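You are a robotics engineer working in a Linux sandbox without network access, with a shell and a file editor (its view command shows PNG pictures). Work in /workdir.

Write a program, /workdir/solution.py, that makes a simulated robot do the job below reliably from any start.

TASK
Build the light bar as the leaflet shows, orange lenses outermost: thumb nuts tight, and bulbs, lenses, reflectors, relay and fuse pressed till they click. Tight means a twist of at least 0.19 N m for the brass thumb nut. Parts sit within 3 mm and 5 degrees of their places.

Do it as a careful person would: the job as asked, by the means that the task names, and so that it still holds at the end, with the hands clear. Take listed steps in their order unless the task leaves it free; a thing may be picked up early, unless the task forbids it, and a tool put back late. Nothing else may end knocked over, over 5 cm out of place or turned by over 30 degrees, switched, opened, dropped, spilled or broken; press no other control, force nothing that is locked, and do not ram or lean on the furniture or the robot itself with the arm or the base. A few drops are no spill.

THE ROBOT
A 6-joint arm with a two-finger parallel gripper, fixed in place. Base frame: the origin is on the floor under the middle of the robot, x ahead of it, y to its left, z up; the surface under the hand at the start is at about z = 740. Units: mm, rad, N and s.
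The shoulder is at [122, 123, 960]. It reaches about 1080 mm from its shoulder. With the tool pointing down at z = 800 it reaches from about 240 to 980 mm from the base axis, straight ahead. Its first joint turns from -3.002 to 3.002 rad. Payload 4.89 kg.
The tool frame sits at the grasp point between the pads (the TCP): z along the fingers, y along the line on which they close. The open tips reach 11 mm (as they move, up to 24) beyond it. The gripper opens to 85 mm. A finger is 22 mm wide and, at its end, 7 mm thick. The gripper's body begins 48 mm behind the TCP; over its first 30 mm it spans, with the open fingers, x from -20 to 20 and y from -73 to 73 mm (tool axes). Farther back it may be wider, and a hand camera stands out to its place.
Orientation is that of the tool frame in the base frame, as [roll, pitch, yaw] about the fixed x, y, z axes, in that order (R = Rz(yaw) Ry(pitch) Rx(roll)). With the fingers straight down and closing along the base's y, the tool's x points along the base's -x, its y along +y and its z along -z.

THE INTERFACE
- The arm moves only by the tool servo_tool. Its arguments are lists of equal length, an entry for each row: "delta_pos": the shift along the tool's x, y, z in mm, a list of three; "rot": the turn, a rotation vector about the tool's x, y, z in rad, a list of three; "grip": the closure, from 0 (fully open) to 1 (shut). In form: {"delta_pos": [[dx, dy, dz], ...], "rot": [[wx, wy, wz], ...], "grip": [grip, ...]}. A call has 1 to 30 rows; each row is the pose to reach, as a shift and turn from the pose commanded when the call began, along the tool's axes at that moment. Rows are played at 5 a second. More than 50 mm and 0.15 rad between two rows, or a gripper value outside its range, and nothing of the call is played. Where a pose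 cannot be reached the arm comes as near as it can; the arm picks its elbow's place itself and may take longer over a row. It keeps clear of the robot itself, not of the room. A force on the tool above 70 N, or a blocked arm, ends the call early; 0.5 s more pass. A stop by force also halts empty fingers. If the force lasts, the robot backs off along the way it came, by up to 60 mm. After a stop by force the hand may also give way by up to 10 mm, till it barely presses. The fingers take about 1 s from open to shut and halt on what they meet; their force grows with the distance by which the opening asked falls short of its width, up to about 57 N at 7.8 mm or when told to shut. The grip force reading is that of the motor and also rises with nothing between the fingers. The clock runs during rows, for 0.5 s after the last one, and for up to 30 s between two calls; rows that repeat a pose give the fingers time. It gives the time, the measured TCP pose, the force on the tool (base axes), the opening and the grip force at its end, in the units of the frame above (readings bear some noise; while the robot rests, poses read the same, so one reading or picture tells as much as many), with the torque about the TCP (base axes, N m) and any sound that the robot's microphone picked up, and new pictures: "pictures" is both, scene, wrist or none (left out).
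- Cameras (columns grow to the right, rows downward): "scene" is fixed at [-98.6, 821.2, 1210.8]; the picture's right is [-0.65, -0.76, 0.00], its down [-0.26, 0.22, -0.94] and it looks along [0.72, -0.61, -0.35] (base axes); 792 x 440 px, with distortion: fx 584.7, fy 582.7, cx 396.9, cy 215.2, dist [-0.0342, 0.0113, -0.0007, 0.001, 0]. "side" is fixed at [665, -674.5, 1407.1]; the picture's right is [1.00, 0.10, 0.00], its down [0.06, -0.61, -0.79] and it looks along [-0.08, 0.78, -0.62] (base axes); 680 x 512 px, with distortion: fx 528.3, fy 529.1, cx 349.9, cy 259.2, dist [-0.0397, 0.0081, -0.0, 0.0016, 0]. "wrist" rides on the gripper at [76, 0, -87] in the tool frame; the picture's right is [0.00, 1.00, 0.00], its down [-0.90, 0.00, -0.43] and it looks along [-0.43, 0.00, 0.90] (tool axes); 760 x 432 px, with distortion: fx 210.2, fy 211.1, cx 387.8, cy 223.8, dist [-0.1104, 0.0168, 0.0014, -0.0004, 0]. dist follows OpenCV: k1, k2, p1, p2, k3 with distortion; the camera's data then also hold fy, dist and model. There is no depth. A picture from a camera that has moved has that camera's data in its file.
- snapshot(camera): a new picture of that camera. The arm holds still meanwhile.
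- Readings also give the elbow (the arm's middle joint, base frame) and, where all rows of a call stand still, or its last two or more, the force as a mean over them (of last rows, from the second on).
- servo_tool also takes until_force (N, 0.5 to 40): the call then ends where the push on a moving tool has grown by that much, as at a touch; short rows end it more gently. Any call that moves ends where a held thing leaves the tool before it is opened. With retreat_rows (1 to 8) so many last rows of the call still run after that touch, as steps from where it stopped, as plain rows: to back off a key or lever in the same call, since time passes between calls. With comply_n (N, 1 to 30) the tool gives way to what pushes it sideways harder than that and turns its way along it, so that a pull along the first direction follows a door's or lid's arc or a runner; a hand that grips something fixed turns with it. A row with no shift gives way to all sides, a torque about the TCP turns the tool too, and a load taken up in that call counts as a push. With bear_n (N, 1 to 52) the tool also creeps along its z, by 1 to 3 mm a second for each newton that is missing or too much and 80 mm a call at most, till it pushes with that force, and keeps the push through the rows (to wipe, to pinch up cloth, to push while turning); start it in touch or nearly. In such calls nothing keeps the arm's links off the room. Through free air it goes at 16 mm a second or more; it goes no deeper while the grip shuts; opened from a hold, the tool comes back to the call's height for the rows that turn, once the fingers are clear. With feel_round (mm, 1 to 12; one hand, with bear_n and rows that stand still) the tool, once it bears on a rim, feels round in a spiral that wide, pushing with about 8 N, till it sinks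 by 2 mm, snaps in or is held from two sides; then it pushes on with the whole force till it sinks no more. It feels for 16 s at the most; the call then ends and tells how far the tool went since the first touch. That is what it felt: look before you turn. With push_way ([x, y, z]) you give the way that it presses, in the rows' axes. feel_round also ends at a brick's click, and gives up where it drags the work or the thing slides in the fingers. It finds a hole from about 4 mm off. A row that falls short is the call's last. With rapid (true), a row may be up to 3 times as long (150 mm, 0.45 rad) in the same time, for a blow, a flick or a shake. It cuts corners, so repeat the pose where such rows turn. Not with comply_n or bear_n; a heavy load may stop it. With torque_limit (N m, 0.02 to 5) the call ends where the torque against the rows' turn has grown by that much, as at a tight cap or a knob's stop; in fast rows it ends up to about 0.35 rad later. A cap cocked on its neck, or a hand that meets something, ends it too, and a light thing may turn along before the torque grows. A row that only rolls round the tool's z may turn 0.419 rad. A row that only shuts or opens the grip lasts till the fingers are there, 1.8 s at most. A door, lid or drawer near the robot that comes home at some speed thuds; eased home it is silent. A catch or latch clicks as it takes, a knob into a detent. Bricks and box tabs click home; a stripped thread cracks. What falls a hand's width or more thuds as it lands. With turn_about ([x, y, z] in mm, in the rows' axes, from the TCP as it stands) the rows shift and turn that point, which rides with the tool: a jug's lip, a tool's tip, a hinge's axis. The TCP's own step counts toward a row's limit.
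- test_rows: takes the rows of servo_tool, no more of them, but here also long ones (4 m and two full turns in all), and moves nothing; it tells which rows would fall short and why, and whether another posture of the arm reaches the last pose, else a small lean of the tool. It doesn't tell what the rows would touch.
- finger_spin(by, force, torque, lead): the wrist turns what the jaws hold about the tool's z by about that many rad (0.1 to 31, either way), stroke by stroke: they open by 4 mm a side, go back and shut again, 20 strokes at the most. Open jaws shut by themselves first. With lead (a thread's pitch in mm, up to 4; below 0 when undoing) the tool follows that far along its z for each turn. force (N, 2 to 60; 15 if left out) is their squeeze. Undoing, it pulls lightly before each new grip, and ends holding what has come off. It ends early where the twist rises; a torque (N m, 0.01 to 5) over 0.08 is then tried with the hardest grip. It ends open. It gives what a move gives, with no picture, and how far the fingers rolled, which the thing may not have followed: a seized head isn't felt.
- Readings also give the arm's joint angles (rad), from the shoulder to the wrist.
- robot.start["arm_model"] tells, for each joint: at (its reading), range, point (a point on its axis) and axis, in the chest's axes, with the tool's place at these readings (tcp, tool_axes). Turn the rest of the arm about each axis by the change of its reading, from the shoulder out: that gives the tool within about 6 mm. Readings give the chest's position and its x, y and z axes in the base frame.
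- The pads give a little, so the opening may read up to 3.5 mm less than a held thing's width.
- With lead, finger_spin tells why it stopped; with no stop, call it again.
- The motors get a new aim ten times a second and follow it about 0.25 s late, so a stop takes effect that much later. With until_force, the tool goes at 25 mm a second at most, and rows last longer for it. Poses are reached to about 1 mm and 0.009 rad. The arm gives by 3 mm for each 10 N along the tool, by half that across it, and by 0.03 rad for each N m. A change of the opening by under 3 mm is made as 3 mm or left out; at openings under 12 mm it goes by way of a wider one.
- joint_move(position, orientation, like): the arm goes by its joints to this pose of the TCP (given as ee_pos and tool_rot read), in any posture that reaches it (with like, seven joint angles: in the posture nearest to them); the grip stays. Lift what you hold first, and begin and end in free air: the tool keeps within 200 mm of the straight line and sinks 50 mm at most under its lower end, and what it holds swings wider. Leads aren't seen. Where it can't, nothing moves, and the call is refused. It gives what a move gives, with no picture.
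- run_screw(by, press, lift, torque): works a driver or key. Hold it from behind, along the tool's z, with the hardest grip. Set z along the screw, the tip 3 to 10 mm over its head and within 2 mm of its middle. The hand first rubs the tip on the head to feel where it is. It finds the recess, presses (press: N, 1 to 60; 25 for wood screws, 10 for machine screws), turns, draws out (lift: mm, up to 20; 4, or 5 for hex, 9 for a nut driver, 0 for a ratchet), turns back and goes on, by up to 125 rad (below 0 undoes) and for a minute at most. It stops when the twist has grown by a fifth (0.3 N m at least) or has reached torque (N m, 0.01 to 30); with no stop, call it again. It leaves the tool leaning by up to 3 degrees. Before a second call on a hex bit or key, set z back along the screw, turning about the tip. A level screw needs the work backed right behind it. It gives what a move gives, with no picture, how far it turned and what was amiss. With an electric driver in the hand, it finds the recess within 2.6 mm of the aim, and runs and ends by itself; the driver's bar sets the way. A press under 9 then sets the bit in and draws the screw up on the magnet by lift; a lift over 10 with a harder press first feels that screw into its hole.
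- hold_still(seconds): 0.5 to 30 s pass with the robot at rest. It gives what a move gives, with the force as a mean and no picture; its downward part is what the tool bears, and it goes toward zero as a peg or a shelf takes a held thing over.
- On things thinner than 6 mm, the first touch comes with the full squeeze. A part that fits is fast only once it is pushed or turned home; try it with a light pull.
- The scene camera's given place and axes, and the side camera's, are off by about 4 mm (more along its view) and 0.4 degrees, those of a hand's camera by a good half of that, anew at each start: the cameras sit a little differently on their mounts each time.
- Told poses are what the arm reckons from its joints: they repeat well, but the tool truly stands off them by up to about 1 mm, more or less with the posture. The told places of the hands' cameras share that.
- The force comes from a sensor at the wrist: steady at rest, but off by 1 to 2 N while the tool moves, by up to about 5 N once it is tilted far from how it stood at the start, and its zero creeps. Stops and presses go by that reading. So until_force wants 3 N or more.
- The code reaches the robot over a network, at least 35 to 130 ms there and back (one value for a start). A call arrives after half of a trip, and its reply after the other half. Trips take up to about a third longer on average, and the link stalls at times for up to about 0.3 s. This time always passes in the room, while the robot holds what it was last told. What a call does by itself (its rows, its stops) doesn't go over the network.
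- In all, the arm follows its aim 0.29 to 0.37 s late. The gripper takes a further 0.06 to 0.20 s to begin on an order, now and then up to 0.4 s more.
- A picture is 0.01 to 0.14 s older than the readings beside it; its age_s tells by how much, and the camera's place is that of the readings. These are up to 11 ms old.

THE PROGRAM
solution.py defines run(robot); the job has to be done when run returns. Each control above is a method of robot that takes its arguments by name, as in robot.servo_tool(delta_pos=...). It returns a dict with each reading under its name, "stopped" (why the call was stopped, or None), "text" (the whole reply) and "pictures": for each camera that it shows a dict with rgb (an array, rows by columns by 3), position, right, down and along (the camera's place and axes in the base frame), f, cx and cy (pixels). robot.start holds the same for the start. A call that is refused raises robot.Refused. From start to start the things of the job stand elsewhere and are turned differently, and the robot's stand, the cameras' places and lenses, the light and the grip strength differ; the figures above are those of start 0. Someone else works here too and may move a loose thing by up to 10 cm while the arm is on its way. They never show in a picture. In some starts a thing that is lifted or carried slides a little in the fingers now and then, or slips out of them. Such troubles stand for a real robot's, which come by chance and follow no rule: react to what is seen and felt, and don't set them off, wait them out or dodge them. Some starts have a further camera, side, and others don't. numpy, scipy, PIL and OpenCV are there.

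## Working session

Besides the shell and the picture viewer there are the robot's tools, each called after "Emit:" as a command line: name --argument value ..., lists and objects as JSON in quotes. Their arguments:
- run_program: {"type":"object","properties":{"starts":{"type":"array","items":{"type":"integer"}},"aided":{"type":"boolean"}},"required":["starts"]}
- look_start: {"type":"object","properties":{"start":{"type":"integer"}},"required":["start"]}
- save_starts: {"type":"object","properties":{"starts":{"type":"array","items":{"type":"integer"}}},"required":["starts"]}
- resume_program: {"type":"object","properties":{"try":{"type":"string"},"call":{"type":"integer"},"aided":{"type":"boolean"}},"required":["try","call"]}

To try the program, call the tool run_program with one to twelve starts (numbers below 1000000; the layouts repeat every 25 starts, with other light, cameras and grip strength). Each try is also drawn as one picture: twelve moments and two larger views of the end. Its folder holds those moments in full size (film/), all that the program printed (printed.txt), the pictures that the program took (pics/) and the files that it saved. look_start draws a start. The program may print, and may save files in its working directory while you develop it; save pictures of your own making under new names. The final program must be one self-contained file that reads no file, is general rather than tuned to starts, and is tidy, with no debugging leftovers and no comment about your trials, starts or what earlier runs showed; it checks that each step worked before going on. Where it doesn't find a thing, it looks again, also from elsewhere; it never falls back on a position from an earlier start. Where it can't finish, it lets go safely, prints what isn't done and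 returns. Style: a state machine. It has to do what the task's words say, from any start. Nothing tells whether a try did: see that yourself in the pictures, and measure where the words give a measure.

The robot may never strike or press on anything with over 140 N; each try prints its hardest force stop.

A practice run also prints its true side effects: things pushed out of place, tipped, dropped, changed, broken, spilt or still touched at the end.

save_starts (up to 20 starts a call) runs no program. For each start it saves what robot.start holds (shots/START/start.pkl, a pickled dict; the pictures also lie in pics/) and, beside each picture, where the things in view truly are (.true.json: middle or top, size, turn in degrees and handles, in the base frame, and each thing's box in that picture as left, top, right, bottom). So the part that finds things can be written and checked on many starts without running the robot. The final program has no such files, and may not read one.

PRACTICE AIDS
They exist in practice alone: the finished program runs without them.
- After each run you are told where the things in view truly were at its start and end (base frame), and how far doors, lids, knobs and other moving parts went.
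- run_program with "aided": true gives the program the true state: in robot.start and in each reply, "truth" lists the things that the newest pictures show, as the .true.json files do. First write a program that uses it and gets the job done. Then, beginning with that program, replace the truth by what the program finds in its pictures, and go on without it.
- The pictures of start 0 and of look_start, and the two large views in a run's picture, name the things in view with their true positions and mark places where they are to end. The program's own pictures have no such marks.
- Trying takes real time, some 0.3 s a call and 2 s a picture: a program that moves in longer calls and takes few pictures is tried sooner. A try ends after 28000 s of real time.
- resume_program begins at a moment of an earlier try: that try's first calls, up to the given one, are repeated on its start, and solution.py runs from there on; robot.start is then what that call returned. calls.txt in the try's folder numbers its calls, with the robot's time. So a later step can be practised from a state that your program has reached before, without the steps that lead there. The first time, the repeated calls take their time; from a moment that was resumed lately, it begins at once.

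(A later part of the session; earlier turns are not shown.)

Emit:
run_program --starts '[52,53,56,57,61,63,65,67,68,69,74,85]'

```text
start 52: the program ran to its end; ended at 1509 s after 597 calls; force stops 0; side effects: none; picture: runs/031_start52/film.png
truly, at the start (base frame, mm): white light bar middle [664.0, 277.0, 760.0], turned -88.0 degrees; black gasket middle [775.0, 615.0, 759.0], turned -90.0 degrees; grey lamp back middle [690.0, 615.0, 756.0], turned -90.0 degrees; black gasket middle [775.0, -85.0, 759.0], turned -90.0 degrees; grey lamp back middle [690.0, -85.0, 757.0], turned -90.0 degrees; brass thumb nut middle [519.0, 698.0, 758.0], turned 162.0 degrees; led bulb middle [525.0, 651.0, 756.0], turned 118.0 degrees; brass thumb nut middle [535.0, 609.0, 758.0], turned 1.0 degrees; led bulb middle [557.0, 708.0, 756.0], turned 108.0 degrees; orange lens middle [609.0, 688.0, 763.0], turned -90.0 degrees; red lens middle [609.0, 615.0, 763.0], turned -90.0 degrees; round reflector middle [609.0, 542.0, 754.0], turned -90.0 degrees; blue relay middle [456.0, 513.0, 754.0], turned -165.0 degrees; brass thumb nut middle [471.0, -165.0, 750.0], turned 179.0 degrees; led bulb middle [556.0, -152.0, 756.0], turned -6.0 degrees; brass thumb nut middle [447.0, -86.0, 749.0], turned 25.0 degrees
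truly, at the end (base frame, mm): white light bar middle [664.0, 277.0, 760.0], turned -88.0 degrees; black gasket middle [684.0, 418.0, 756.0], turned -87.0 degrees; grey lamp back middle [684.0, 418.0, 765.0], turned -88.0 degrees; black gasket middle [695.0, 137.0, 756.0], turned -88.0 degrees; grey lamp back middle [695.0, 138.0, 765.0], turned -88.0 degrees; brass thumb nut middle [686.0, 356.0, 777.0], turned 121.0 degrees; led bulb middle [683.0, 444.0, 776.0], turned -67.0 degrees; brass thumb nut middle [682.0, 480.0, 777.0], turned -14.0 degrees; led bulb middle [685.0, 392.0, 776.0], turned 107.0 degrees; orange lens middle [683.0, 444.0, 783.0], turned -88.0 degrees; red lens middle [685.0, 392.0, 783.0], turned -88.0 degrees; round reflector middle [622.0, 415.0, 759.0], turned -112.0 degrees; blue relay middle [694.0, 278.0, 775.0], turned 92.0 degrees; brass thumb nut middle [693.0, 200.0, 777.0], turned -148.0 degrees; led bulb middle [694.0, 164.0, 776.0], turned -103.0 degrees; brass thumb nut middle [697.0, 76.0, 777.0], turned -148.0 degrees
324 left outer bulb: the arm has no clear way
324 left outer bulb: the arm has no clear way
597 The light bar is built.
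done 20/20 calls 597 real 3761

start 53: the program ran to its end; ended at 1508 s after 638 calls; force stops 0; side effects: none; picture: runs/031_start53/film.png
truly, at the start (base frame, mm): white light bar middle [778.0, 206.0, 760.0], turned -82.0 degrees; black gasket middle [825.0, 565.0, 759.0], turned -90.0 degrees; grey lamp back middle [740.0, 565.0, 756.0], turned -90.0 degrees; black gasket middle [825.0, -135.0, 759.0], turned -90.0 degrees; grey lamp back middle [740.0, -135.0, 757.0], turned -90.0 degrees; brass thumb nut middle [559.0, 651.0, 758.0], turned 38.0 degrees; led bulb middle [517.0, 549.0, 750.0], turned -150.0 degrees; brass thumb nut middle [593.0, 577.0, 758.0], turned -90.0 degrees; led bulb middle [499.0, 528.0, 747.0], turned -41.0 degrees; orange lens middle [659.0, 638.0, 763.0], turned -90.0 degrees; red lens middle [659.0, 565.0, 763.0], turned -90.0 degrees; round reflector middle [659.0, 492.0, 754.0], turned -90.0 degrees; blue relay middle [580.0, 450.0, 759.0], turned -79.0 degrees; brass thumb nut middle [756.0, -255.0, 752.0], turned -176.0 degrees; led bulb middle [624.0, -86.0, 756.0], turned -129.0 degrees; brass thumb nut middle [593.0, -168.0, 758.0], turned 123.0 degrees
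truly, at the end (base frame, mm): white light bar middle [778.0, 206.0, 760.0], turned -82.0 degrees; black gasket middle [784.0, 348.0, 756.0], turned -82.0 degrees; grey lamp back middle [784.0, 349.0, 765.0], turned -82.0 degrees; black gasket middle [823.0, 71.0, 756.0], turned -82.0 degrees; grey lamp back middle [823.0, 71.0, 765.0], turned -82.0 degrees; brass thumb nut middle [793.0, 287.0, 777.0], turned -8.0 degrees; led bulb middle [781.0, 374.0, 776.0], turned -145.0 degrees; brass thumb nut middle [775.0, 410.0, 777.0], turned -113.0 degrees; led bulb middle [788.0, 322.0, 776.0], turned 22.0 degrees; orange lens middle [780.0, 374.0, 783.0], turned -82.0 degrees; red lens middle [788.0, 322.0, 783.0], turned -82.0 degrees; round reflector middle [723.0, 340.0, 759.0], turned -97.0 degrees; blue relay middle [807.0, 210.0, 775.0], turned -82.0 degrees; brass thumb nut middle [832.0, 10.0, 777.0], turned -61.0 degrees; led bulb middle [827.0, 46.0, 776.0], turned 68.0 degrees; brass thumb nut middle [814.0, 132.0, 777.0], turned -178.0 degrees
513 right orange lens: a fitted part has popped out
638 The light bar is built.
done 20/20 calls 638 real 3890

start 56: the program ran to its end; ended at 1796 s after 763 calls; force stops 0; side effects: none; picture: runs/031_start56/film.png
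truly, at the start (base frame, mm): white light bar middle [651.0, 368.0, 760.0], turned -91.0 degrees; black gasket middle [775.0, 715.0, 759.0], turned -90.0 degrees; grey lamp back middle [690.0, 715.0, 756.0], turned -90.0 degrees; black gasket middle [783.0, 11.0, 759.0], turned -93.0 degrees; grey lamp back middle [712.0, -14.0, 756.0], turned 87.0 degrees; brass thumb nut middle [543.0, 789.0, 758.0], turned -90.0 degrees; led bulb middle [489.0, 788.0, 756.0], turned 71.0 degrees; brass thumb nut middle [551.0, 697.0, 758.0], turned -128.0 degrees; led bulb middle [466.0, 694.0, 747.0], turned -165.0 degrees; orange lens middle [603.0, 826.0, 761.0], turned 19.0 degrees; red lens middle [609.0, 715.0, 763.0], turned -90.0 degrees; round reflector middle [609.0, 642.0, 754.0], turned -90.0 degrees; blue relay middle [493.0, 656.0, 763.0], turned 174.0 degrees; brass thumb nut middle [555.0, 97.0, 758.0], turned -93.0 degrees; led bulb middle [532.0, -3.0, 756.0], turned -15.0 degrees; brass thumb nut middle [552.0, 35.0, 758.0], turned -93.0 degrees
truly, at the end (base frame, mm): white light bar middle [649.0, 368.0, 760.0], turned -91.0 degrees; black gasket middle [676.0, 507.0, 756.0], turned -90.0 degrees; grey lamp back middle [676.0, 508.0, 765.0], turned -91.0 degrees; black gasket middle [673.0, 227.0, 756.0], turned 90.0 degrees; grey lamp back middle [673.0, 228.0, 765.0], turned -91.0 degrees; brass thumb nut middle [674.0, 289.0, 777.0], turned -146.0 degrees; led bulb middle [676.0, 481.0, 776.0], turned 179.0 degrees; brass thumb nut middle [677.0, 569.0, 777.0], turned -160.0 degrees; led bulb middle [676.0, 533.0, 776.0], turned -166.0 degrees; orange lens middle [676.0, 533.0, 783.0], turned 89.0 degrees; red lens middle [676.0, 481.0, 783.0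], turned -91.0 degrees; round reflector middle [614.0, 508.0, 759.0], turned -126.0 degrees; blue relay middle [679.0, 368.0, 775.0], turned 89.0 degrees; brass thumb nut middle [675.0, 445.0, 777.0], turned -75.0 degrees; led bulb middle [673.0, 202.0, 776.0], turned 44.0 degrees; brass thumb nut middle [673.0, 165.0, 777.0], turned -114.0 degrees
483 left orange lens: the part isn't fast yet
510 left orange lens: the part isn't fast yet
544 left orange lens: the part isn't fast yet
560 left orange lens: a fitted part has popped out
594 left orange lens: the part met something above its seat
608 left orange lens: the fingers missed the part
616 left orange lens: the fingers missed the part
660 left reflector: the fingers missed the part
763 The light bar is built.
done 20/20 calls 763 real 4714

start 57: the program ran to its end; ended at 2007 s after 883 calls; force stops 0; side effects: none; picture: runs/031_start57/film.png
truly, at the start (base frame, mm): white light bar middle [736.0, 172.0, 760.0], turned -89.0 degrees; black gasket middle [825.0, 515.0, 759.0], turned -90.0 degrees; grey lamp back middle [740.0, 515.0, 756.0], turned -90.0 degrees; black gasket middle [825.0, -185.0, 759.0], turned -90.0 degrees; grey lamp back middle [740.0, -185.0, 757.0], turned -90.0 degrees; brass thumb nut middle [594.0, 571.0, 758.0], turned -145.0 degrees; led bulb middle [545.0, 608.0, 756.0], turned -12.0 degrees; brass thumb nut middle [593.0, 527.0, 758.0], turned -90.0 degrees; led bulb middle [502.0, 526.0, 747.0], turned 170.0 degrees; orange lens middle [659.0, 588.0, 763.0], turned -90.0 degrees; red lens middle [659.0, 515.0, 763.0], turned -90.0 degrees; round reflector middle [659.0, 442.0, 754.0], turned -90.0 degrees; blue relay middle [585.0, 447.0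, 768.0], turned -90.0 degrees; brass thumb nut middle [772.0, -307.0, 752.0], turned -7.0 degrees; led bulb middle [488.0, -161.0, 747.0], turned 9.0 degrees; brass thumb nut middle [593.0, -173.0, 758.0], turned -90.0 degrees
truly, at the end (base frame, mm): white light bar middle [729.0, 155.0, 760.0], turned -90.0 degrees; black gasket middle [756.0, 295.0, 756.0], turned -90.0 degrees; grey lamp back middle [756.0, 295.0, 765.0], turned -90.0 degrees; black gasket middle [754.0, 15.0, 756.0], turned -90.0 degrees; grey lamp back middle [754.0, 15.0, 765.0], turned -90.0 degrees; brass thumb nut middle [755.0, 233.0, 777.0], turned -173.0 degrees; led bulb middle [756.0, 269.0, 776.0], turned 91.0 degrees; brass thumb nut middle [756.0, 357.0, 777.0], turned -121.0 degrees; led bulb middle [756.0, 321.0, 776.0], turned 104.0 degrees; orange lens middle [759.0, 358.0, 808.0], turned -98.0 degrees; red lens middle [756.0, 269.0, 782.0], turned -90.0 degrees; round reflector middle [660.0, 440.0, 754.0], turned -89.0 degrees; blue relay middle [586.0, 444.0, 768.0], turned -89.0 degrees; brass thumb nut middle [754.0, 77.0, 777.0], turned -102.0 degrees; led bulb middle [754.0, -11.0, 776.0], turned 58.0 degrees; brass thumb nut middle [753.0, -47.0, 777.0], turned -83.0 degrees
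338 left inner bulb: the fingers missed the part
460 left orange lens: the part isn't fast yet
486 left orange lens: the part isn't fast yet
512 left orange lens: the part isn't fast yet
538 left orange lens: the part isn't fast yet
549 left orange lens: a fitted part has popped out
610 left orange lens: the part met something above its seat
626 left orange lens: the bar is no longer where it was seen
883 Not done: right orange lens, left reflector, right reflector, relay, fuse
done 15/20 calls 883 real 4725

start 61: the program ran to its end; ended at 1568 s after 650 calls; force stops 0; side effects: none; picture: runs/031_start61/film.png
truly, at the start (base frame, mm): white light bar middle [755.0, 270.0, 760.0], turned -96.0 degrees; black gasket middle [825.0, 615.0, 759.0], turned -90.0 degrees; grey lamp back middle [740.0, 615.0, 756.0], turned -90.0 degrees; black gasket middle [823.0, -82.0, 759.0], turned -89.0 degrees; grey lamp back middle [738.0, -83.0, 756.0], turned -89.0 degrees; brass thumb nut middle [566.0, 686.0, 758.0], turned -151.0 degrees; led bulb middle [510.0, 716.0, 747.0], turned -158.0 degrees; brass thumb nut middle [593.0, 627.0, 758.0], turned -90.0 degrees; led bulb middle [551.0, 596.0, 763.0], turned -90.0 degrees; orange lens middle [659.0, 688.0, 763.0], turned -90.0 degrees; red lens middle [659.0, 615.0, 763.0], turned -90.0 degrees; round reflector middle [659.0, 542.0, 754.0], turned -90.0 degrees; blue relay middle [536.0, 542.0, 763.0], turned -173.0 degrees; brass thumb nut middle [540.0, -80.0, 758.0], turned -45.0 degrees; led bulb middle [539.0, -11.0, 756.0], turned 14.0 degrees; brass thumb nut middle [535.0, -173.0, 758.0], turned 163.0 degrees
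truly, at the end (base frame, mm): white light bar middle [754.0, 270.0, 760.0], turned -96.0 degrees; black gasket middle [796.0, 406.0, 756.0], turned -97.0 degrees; grey lamp back middle [796.0, 406.0, 765.0], turned -96.0 degrees; black gasket middle [765.0, 128.0, 756.0], turned 84.0 degrees; grey lamp back middle [765.0, 128.0, 765.0], turned 83.0 degrees; brass thumb nut middle [772.0, 190.0, 777.0], turned -36.0 degrees; led bulb middle [793.0, 380.0, 776.0], turned -96.0 degrees; brass thumb nut middle [803.0, 468.0, 777.0], turned -112.0 degrees; led bulb middle [799.0, 432.0, 776.0], turned -102.0 degrees; orange lens middle [799.0, 432.0, 783.0], turned -96.0 degrees; red lens middle [793.0, 380.0, 783.0], turned -96.0 degrees; round reflector middle [734.0, 413.0, 759.0], turned -109.0 degrees; blue relay middle [784.0, 266.0, 775.0], turned -96.0 degrees; brass thumb nut middle [789.0, 345.0, 777.0], turned 7.0 degrees; led bulb middle [768.0, 154.0, 776.0], turned -111.0 degrees; brass thumb nut middle [758.0, 66.0, 777.0], turned -171.0 degrees
145 left inner thumb nut: stopped in row 9: the held thing left the tool
650 The light bar is built.
done 20/20 calls 650 real 3989

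start 63: the program ran to its end; ended at 1313 s after 548 calls; force stops 0; side effects: none; picture: runs/031_start63/film.png
truly, at the start (base frame, mm): white light bar middle [717.0, 221.0, 760.0], turned -101.0 degrees; black gasket middle [825.0, 565.0, 759.0], turned -90.0 degrees; grey lamp back middle [740.0, 565.0, 756.0], turned -90.0 degrees; black gasket middle [825.0, -135.0, 759.0], turned -90.0 degrees; grey lamp back middle [740.0, -135.0, 756.0], turned -90.0 degrees; brass thumb nut middle [593.0, 639.0, 758.0], turned -90.0 degrees; led bulb middle [547.0, 474.0, 756.0], turned -150.0 degrees; brass thumb nut middle [602.0, 551.0, 758.0], turned -19.0 degrees; led bulb middle [539.0, 653.0, 756.0], turned 91.0 degrees; orange lens middle [671.0, 664.0, 763.0], turned -15.0 degrees; red lens middle [667.0, 558.0, 763.0], turned 118.0 degrees; round reflector middle [659.0, 492.0, 754.0], turned -90.0 degrees; blue relay middle [808.0, 694.0, 754.0], turned 101.0 degrees; brass thumb nut middle [593.0, -61.0, 758.0], turned -90.0 degrees; led bulb middle [557.0, -191.0, 756.0], turned 19.0 degrees; brass thumb nut middle [608.0, -143.0, 758.0], turned -6.0 degrees
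truly, at the end (base frame, mm): white light bar middle [716.0, 221.0, 760.0], turned -101.0 degrees; black gasket middle [769.0, 353.0, 756.0], turned -101.0 degrees; grey lamp back middle [769.0, 353.0, 765.0], turned -101.0 degrees; black gasket middle [714.0, 79.0, 756.0], turned 79.0 degrees; grey lamp back middle [715.0, 79.0, 765.0], turned 79.0 degrees; brass thumb nut middle [757.0, 292.0, 777.0], turned -115.0 degrees; led bulb middle [774.0, 379.0, 776.0], turned -177.0 degrees; brass thumb nut middle [780.0, 414.0, 777.0], turned -48.0 degrees; led bulb middle [763.0, 328.0, 776.0], turned -162.0 degrees; orange lens middle [774.0, 379.0, 783.0], turned 79.0 degrees; red lens middle [763.0, 328.0, 783.0], turned 79.0 degrees; round reflector middle [708.0, 365.0, 759.0], turned -135.0 degrees; blue relay middle [745.0, 215.0, 775.0], turned 79.0 degrees; brass thumb nut middle [702.0, 18.0, 777.0], turned -97.0 degrees; led bulb middle [719.0, 104.0, 776.0], turned -86.0 degrees; brass thumb nut middle [726.0, 139.0, 777.0], turned 3.0 degrees
548 The light bar is built.
done 20/20 calls 548 real 3402

start 65: the program ran to its end; ended at 1755 s after 729 calls; force stops 0; side effects: none; picture: runs/031_start65/film.png
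truly, at the start (base frame, mm): white light bar middle [659.0, 265.0, 760.0], turned -91.0 degrees; black gasket middle [784.0, 622.0, 759.0], turned -89.0 degrees; grey lamp back middle [699.0, 620.0, 756.0], turned -89.0 degrees; black gasket middle [781.0, -93.0, 759.0], turned -93.0 degrees; grey lamp back middle [696.0, -88.0, 757.0], turned -93.0 degrees; brass thumb nut middle [550.0, 690.0, 758.0], turned -89.0 degrees; led bulb middle [540.0, 483.0, 747.0], turned 44.0 degrees; brass thumb nut middle [551.0, 628.0, 758.0], turned -89.0 degrees; led bulb middle [514.0, 699.0, 756.0], turned -85.0 degrees; orange lens middle [616.0, 691.0, 763.0], turned -89.0 degrees; red lens middle [618.0, 618.0, 763.0], turned -89.0 degrees; round reflector middle [620.0, 545.0, 754.0], turned -89.0 degrees; blue relay middle [497.0, 568.0, 763.0], turned 151.0 degrees; brass thumb nut middle [463.0, -178.0, 752.0], turned 13.0 degrees; led bulb middle [718.0, -205.0, 747.0], turned -36.0 degrees; brass thumb nut middle [609.0, -20.0, 758.0], turned -28.0 degrees
truly, at the end (base frame, mm): white light bar middle [659.0, 266.0, 760.0], turned -91.0 degrees; black gasket middle [689.0, 406.0, 756.0], turned -91.0 degrees; grey lamp back middle [689.0, 406.0, 765.0], turned -92.0 degrees; black gasket middle [681.0, 126.0, 756.0], turned -91.0 degrees; grey lamp back middle [682.0, 126.0, 765.0], turned 88.0 degrees; brass thumb nut middle [681.0, 63.0, 777.0], turned -131.0 degrees; led bulb middle [689.0, 431.0, 776.0], turned -50.0 degrees; brass thumb nut middle [690.0, 467.0, 777.0], turned -105.0 degrees; led bulb middle [688.0, 379.0, 776.0], turned 103.0 degrees; orange lens middle [689.0, 431.0, 783.0], turned -91.0 degrees; red lens middle [688.0, 379.0,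 783.0], turned -91.0 degrees; round reflector middle [627.0, 407.0, 759.0], turned -102.0 degrees; blue relay middle [689.0, 266.0, 775.0], turned 89.0 degrees; brass thumb nut middle [684.0, 187.0, 777.0], turned 164.0 degrees; led bulb middle [683.0, 151.0, 776.0], turned 13.0 degrees; brass thumb nut middle [687.0, 343.0, 777.0], turned -2.0 degrees
422 right outer bulb: a fitted part has popped out
514 right inner bulb: the fingers missed the part
729 The light bar is built.
done 20/20 calls 729 real 4633

start 67: the program ran to its end; ended at 1264 s after 530 calls; force stops 0; side effects: none; picture: runs/031_start67/film.png
truly, at the start (base frame, mm): white light bar middle [717.0, 205.0, 760.0], turned -93.0 degrees; black gasket middle [825.0, 565.0, 759.0], turned -90.0 degrees; grey lamp back middle [740.0, 565.0, 756.0], turned -90.0 degrees; black gasket middle [825.0, -135.0, 759.0], turned -90.0 degrees; grey lamp back middle [740.0, -135.0, 756.0], turned -90.0 degrees; brass thumb nut middle [587.0, 619.0, 758.0], turned -156.0 degrees; led bulb middle [545.0, 582.0, 756.0], turned 90.0 degrees; brass thumb nut middle [593.0, 577.0, 758.0], turned -90.0 degrees; led bulb middle [517.0, 530.0, 747.0], turned 175.0 degrees; orange lens middle [659.0, 638.0, 763.0], turned -90.0 degrees; red lens middle [659.0, 565.0, 763.0], turned -90.0 degrees; round reflector middle [659.0, 492.0, 754.0], turned -90.0 degrees; blue relay middle [591.0, 466.0, 763.0], turned -87.0 degrees; brass thumb nut middle [598.0, -78.0, 758.0], turned -139.0 degrees; led bulb middle [607.0, -223.0, 756.0], turned 44.0 degrees; brass thumb nut middle [642.0, -77.0, 758.0], turned -3.0 degrees
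truly, at the end (base frame, mm): white light bar middle [717.0, 205.0, 760.0], turned -93.0 degrees; black gasket middle [750.0, 343.0, 756.0], turned -93.0 degrees; grey lamp back middle [750.0, 343.0, 765.0], turned -93.0 degrees; black gasket middle [735.0, 64.0, 756.0], turned -93.0 degrees; grey lamp back middle [735.0, 64.0, 765.0], turned -93.0 degrees; brass thumb nut middle [739.0, 126.0, 777.0], turned 139.0 degrees; led bulb middle [749.0, 317.0, 776.0], turned 72.0 degrees; brass thumb nut middle [753.0, 405.0, 777.0], turned -114.0 degrees; led bulb middle [751.0, 369.0, 776.0], turned -168.0 degrees; orange lens middle [751.0, 369.0, 783.0], turned -93.0 degrees; red lens middle [749.0, 317.0, 783.0], turned -93.0 degrees; round reflector middle [688.0, 347.0, 759.0], turned -105.0 degrees; blue relay middle [747.0, 203.0, 775.0], turned -93.0 degrees; brass thumb nut middle [732.0, 2.0, 777.0], turned -142.0 degrees; led bulb middle [737.0, 90.0, 776.0], turned -154.0 degrees; brass thumb nut middle [747.0, 281.0, 777.0], turned 24.0 degrees
530 The light bar is built.
done 20/20 calls 530 real 3270

start 68: the program ran to its end; ended at 1547 s after 612 calls; force stops 0; side effects: none; picture: runs/031_start68/film.png
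truly, at the start (base frame, mm): white light bar middle [678.0, 273.0, 760.0], turned -95.0 degrees; black gasket middle [782.0, 619.0, 759.0], turned -92.0 degrees; grey lamp back middle [697.0, 622.0, 757.0], turned -92.0 degrees; black gasket middle [781.0, -79.0, 759.0], turned -86.0 degrees; grey lamp back middle [704.0, -118.0, 756.0], turned -80.0 degrees; brass thumb nut middle [549.0, 507.0, 749.0], turned 45.0 degrees; led bulb middle [470.0, 602.0, 747.0], turned -176.0 degrees; brass thumb nut middle [550.0, 640.0, 758.0], turned -92.0 degrees; led bulb middle [479.0, 699.0, 747.0], turned 175.0 degrees; orange lens middle [565.0, 701.0, 763.0], turned -80.0 degrees; red lens middle [619.0, 633.0, 763.0], turned 168.0 degrees; round reflector middle [613.0, 552.0, 754.0], turned -92.0 degrees; blue relay middle [504.0, 552.0, 763.0], turned -168.0 degrees; brass thumb nut middle [525.0, -71.0, 759.0], turned 159.0 degrees; led bulb middle [541.0, -120.0, 756.0], turned -54.0 degrees; brass thumb nut middle [516.0, -183.0, 758.0], turned -176.0 degrees
truly, at the end (base frame, mm): white light bar middle [677.0, 274.0, 760.0], turned -95.0 degrees; black gasket middle [714.0, 411.0, 756.0], turned -95.0 degrees; grey lamp back middle [714.0, 411.0, 765.0], turned -95.0 degrees; black gasket middle [693.0, 132.0, 756.0], turned 86.0 degrees; grey lamp back middle [692.0, 132.0, 765.0], turned 86.0 degrees; brass thumb nut middle [719.0, 473.0, 777.0], turned -21.0 degrees; led bulb middle [716.0, 437.0, 776.0], turned -109.0 degrees; brass thumb nut middle [709.0, 349.0, 777.0], turned -137.0 degrees; led bulb middle [712.0, 385.0, 776.0], turned 25.0 degrees; orange lens middle [716.0, 437.0, 783.0], turned -95.0 degrees; red lens middle [712.0, 385.0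, 783.0], turned -95.0 degrees; round reflector middle [652.0, 416.0, 759.0], turned -113.0 degrees; blue relay middle [707.0, 272.0, 775.0], turned 85.0 degrees; brass thumb nut middle [687.0, 70.0, 777.0], turned 168.0 degrees; led bulb middle [690.0, 106.0, 776.0], turned 71.0 degrees; brass thumb nut middle [697.0, 194.0, 777.0], turned -156.0 degrees
612 The light bar is built.
done 20/20 calls 612 real 3880

start 69: the program ran to its end; ended at 1543 s after 658 calls; force stops 0; side effects: none; picture: runs/031_start69/film.png
truly, at the start (base frame, mm): white light bar middle [650.0, 205.0, 760.0], turned -90.0 degrees; black gasket middle [776.0, 559.0, 759.0], turned -91.0 degrees; grey lamp back middle [691.0, 560.0, 756.0], turned -91.0 degrees; black gasket middle [775.0, -135.0, 759.0], turned -90.0 degrees; grey lamp back middle [690.0, -135.0, 757.0], turned -90.0 degrees; brass thumb nut middle [548.0, 661.0, 758.0], turned 176.0 degrees; led bulb middle [487.0, 525.0, 756.0], turned 19.0 degrees; brass thumb nut middle [555.0, 549.0, 758.0], turned 55.0 degrees; led bulb middle [473.0, 644.0, 750.0], turned 152.0 degrees; orange lens middle [601.0, 648.0, 763.0], turned -79.0 degrees; red lens middle [610.0, 561.0, 763.0], turned -91.0 degrees; round reflector middle [582.0, 487.0, 754.0], turned 151.0 degrees; blue relay middle [482.0, 476.0, 763.0], turned -167.0 degrees; brass thumb nut middle [544.0, -110.0, 758.0], turned -139.0 degrees; led bulb middle [463.0, -72.0, 747.0], turned 179.0 degrees; brass thumb nut middle [553.0, -258.0, 749.0], turned -54.0 degrees
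truly, at the end (base frame, mm): white light bar middle [649.0, 205.0, 760.0], turned -90.0 degrees; black gasket middle [674.0, 346.0, 756.0], turned -90.0 degrees; grey lamp back middle [675.0, 345.0, 765.0], turned -90.0 degrees; black gasket middle [675.0, 65.0, 756.0], turned -90.0 degrees; grey lamp back middle [676.0, 65.0, 765.0], turned -90.0 degrees; brass thumb nut middle [675.0, 283.0, 777.0], turned 149.0 degrees; led bulb middle [674.0, 371.0, 776.0], turned -45.0 degrees; brass thumb nut middle [674.0, 407.0, 777.0], turned 34.0 degrees; led bulb middle [674.0, 319.0, 776.0], turned 134.0 degrees; orange lens middle [674.0, 371.0, 783.0], turned -89.0 degrees; red lens middle [674.0, 319.0, 783.0], turned -89.0 degrees; round reflector middle [612.0, 345.0, 759.0], turned 132.0 degrees; blue relay middle [679.0, 206.0, 775.0], turned 90.0 degrees; brass thumb nut middle [676.0, 3.0, 777.0], turned -131.0 degrees; led bulb middle [675.0, 39.0, 776.0], turned -45.0 degrees; brass thumb nut middle [675.0, 127.0, 777.0], turned 16.0 degrees
360 right outer bulb: the fingers met something on their way down
366 right outer bulb: the fingers met something on their way down
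372 right outer bulb: the fingers met something on their way down
378 right outer bulb: the fingers met something on their way down
384 right outer bulb: the fingers met something on their way down
390 right outer bulb: the fingers met something on their way down
396 right outer bulb: the fingers met something on their way down
658 The light bar is built.
done 20/20 calls 658 real 3812

start 74: the program ran to its end; ended at 1323 s after 546 calls; force stops 0; side effects: none; picture: runs/031_start74/film.png
truly, at the start (base frame, mm): white light bar middle [684.0, 220.0, 760.0], turned -96.0 degrees; black gasket middle [775.0, 565.0, 759.0], turned -90.0 degrees; grey lamp back middle [690.0, 565.0, 756.0], turned -90.0 degrees; black gasket middle [775.0, -135.0, 759.0], turned -90.0 degrees; grey lamp back middle [690.0, -135.0, 757.0], turned -90.0 degrees; brass thumb nut middle [488.0, 467.0, 758.0], turned 117.0 degrees; led bulb middle [557.0, 608.0, 756.0], turned -169.0 degrees; brass thumb nut middle [543.0, 577.0, 758.0], turned -90.0 degrees; led bulb middle [495.0, 638.0, 756.0], turned -33.0 degrees; orange lens middle [609.0, 638.0, 763.0], turned -90.0 degrees; red lens middle [609.0, 565.0, 763.0], turned -90.0 degrees; round reflector middle [609.0, 492.0, 754.0], turned -90.0 degrees; blue relay middle [487.0, 571.0, 763.0], turned -164.0 degrees; brass thumb nut middle [525.0, -92.0, 758.0], turned -139.0 degrees; led bulb middle [536.0, -154.0, 756.0], turned 50.0 degrees; brass thumb nut middle [490.0, -191.0, 758.0], turned -106.0 degrees
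truly, at the end (base frame, mm): white light bar middle [683.0, 219.0, 760.0], turned -96.0 degrees; black gasket middle [725.0, 355.0, 756.0], turned -97.0 degrees; grey lamp back middle [724.0, 356.0, 765.0], turned -96.0 degrees; black gasket middle [693.0, 77.0, 756.0], turned -97.0 degrees; grey lamp back middle [693.0, 78.0, 765.0], turned 84.0 degrees; brass thumb nut middle [718.0, 294.0, 777.0], turned 72.0 degrees; led bulb middle [727.0, 381.0, 776.0], turned -51.0 degrees; brass thumb nut middle [732.0, 417.0, 777.0], turned -108.0 degrees; led bulb middle [722.0, 330.0, 776.0], turned 159.0 degrees; orange lens middle [727.0, 381.0, 782.0], turned -96.0 degrees; red lens middle [722.0, 330.0, 783.0], turned -96.0 degrees; round reflector middle [663.0, 363.0, 759.0], turned -114.0 degrees; blue relay middle [713.0, 216.0, 775.0], turned 84.0 degrees; brass thumb nut middle [686.0, 16.0, 777.0], turned -146.0 degrees; led bulb middle [696.0, 103.0, 776.0], turned -111.0 degrees; brass thumb nut middle [700.0, 139.0, 777.0], turned -84.0 degrees
546 The light bar is built.
done 20/20 calls 546 real 3332

start 85: the program ran to its end; ended at 1417 s after 579 calls; force stops 0; side effects: none; picture: runs/031_start85/film.png
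truly, at the start (base frame, mm): white light bar middle [775.0, 315.0, 760.0], turned -90.0 degrees; black gasket middle [867.0, 674.0, 759.0], turned -90.0 degrees; grey lamp back middle [782.0, 675.0, 756.0], turned -90.0 degrees; black gasket middle [875.0, -35.0, 759.0], turned -90.0 degrees; grey lamp back middle [790.0, -35.0, 757.0], turned -90.0 degrees; brass thumb nut middle [622.0, 768.0, 758.0], turned 16.0 degrees; led bulb middle [579.0, 684.0, 756.0], turned -15.0 degrees; brass thumb nut middle [635.0, 688.0, 758.0], turned -90.0 degrees; led bulb middle [574.0, 603.0, 756.0], turned -74.0 degrees; orange lens middle [701.0, 748.0, 763.0], turned -90.0 degrees; red lens middle [701.0, 675.0, 763.0], turned -90.0 degrees; round reflector middle [700.0, 602.0, 754.0], turned -90.0 degrees; blue relay middle [626.0, 608.0, 768.0], turned -90.0 degrees; brass thumb nut middle [571.0, -15.0, 750.0], turned 90.0 degrees; led bulb middle [602.0, 41.0, 756.0], turned 76.0 degrees; brass thumb nut middle [643.0, -23.0, 758.0], turned -90.0 degrees
truly, at the end (base frame, mm): white light bar middle [774.0, 315.0, 760.0], turned -90.0 degrees; black gasket middle [800.0, 454.0, 756.0], turned -90.0 degrees; grey lamp back middle [800.0, 455.0, 765.0], turned -90.0 degrees; black gasket middle [801.0, 176.0, 756.0], turned 90.0 degrees; grey lamp back middle [800.0, 175.0, 765.0], turned 90.0 degrees; brass thumb nut middle [800.0, 393.0, 777.0], turned -36.0 degrees; led bulb middle [800.0, 429.0, 776.0], turned -137.0 degrees; brass thumb nut middle [800.0, 517.0, 777.0], turned -105.0 degrees; led bulb middle [800.0, 481.0, 776.0], turned -90.0 degrees; orange lens middle [800.0, 481.0, 782.0], turned -90.0 degrees; red lens middle [800.0, 429.0, 783.0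], turned -90.0 degrees; round reflector middle [738.0, 455.0, 759.0], turned -114.0 degrees; blue relay middle [804.0, 316.0, 775.0], turned -90.0 degrees; brass thumb nut middle [801.0, 237.0, 777.0], turned 109.0 degrees; led bulb middle [801.0, 149.0, 776.0], turned -165.0 degrees; brass thumb nut middle [801.0, 113.0, 777.0], turned -77.0 degrees
579 The light bar is built.
done 20/20 calls 579 real 3875
```

```bash
cd /workdir && ls && ls runs | tail -20 && for s in 52 53 56 57 61 63 65 67 68 69 74 85; do echo "== $s"; grep -o "heard: .*" runs/031_start$s/log.txt | sort | uniq -c; done
```

```text
a1.py
a2.py
a3.py
a4.py
a5.py
a6.py
ba.pkl
build.sh
close1.pkl
close2.pkl
collect.py
cols.pkl
dev.py
dev0.py
e3.py
ed.py
exp_head.py
extra.py
harness.py
lg.sh
lib0.py
lint.py
mk.py
mont.py
mounts.pkl
mounts_ba.pkl
pics
replay.py
runs
shots
sm.py
sol.py
solution.py
src
start0
t1.py
t10.py
t2.py
t3.py
t4.py
t5.py
t6.py
t7.py
t8.py
t9.py
v
024_start70
024_start73
025_start58
026_start58
027_start58
028_start58
029_start58
030_start58
031_start52
031_start53
031_start56
031_start57
031_start61
031_start63
031_start65
031_start67
031_start68
031_start69
031_start74
031_start85
== 52
     12 heard: snap
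== 53
      1 heard: pop
     13 heard: snap
== 56
      3 heard: pop
     15 heard: snap
== 57
      5 heard: pop
     12 heard: snap
== 61
     12 heard: snap
== 63
     12 heard: snap
== 65
      1 heard: pop
     13 heard: snap
== 67
     12 heard: snap
== 68
     12 heard: snap
== 69
      1 heard: pop
     13 heard: snap
== 74
     12 heard: snap
== 85
      1 heard: pop
     13 heard: snap
```

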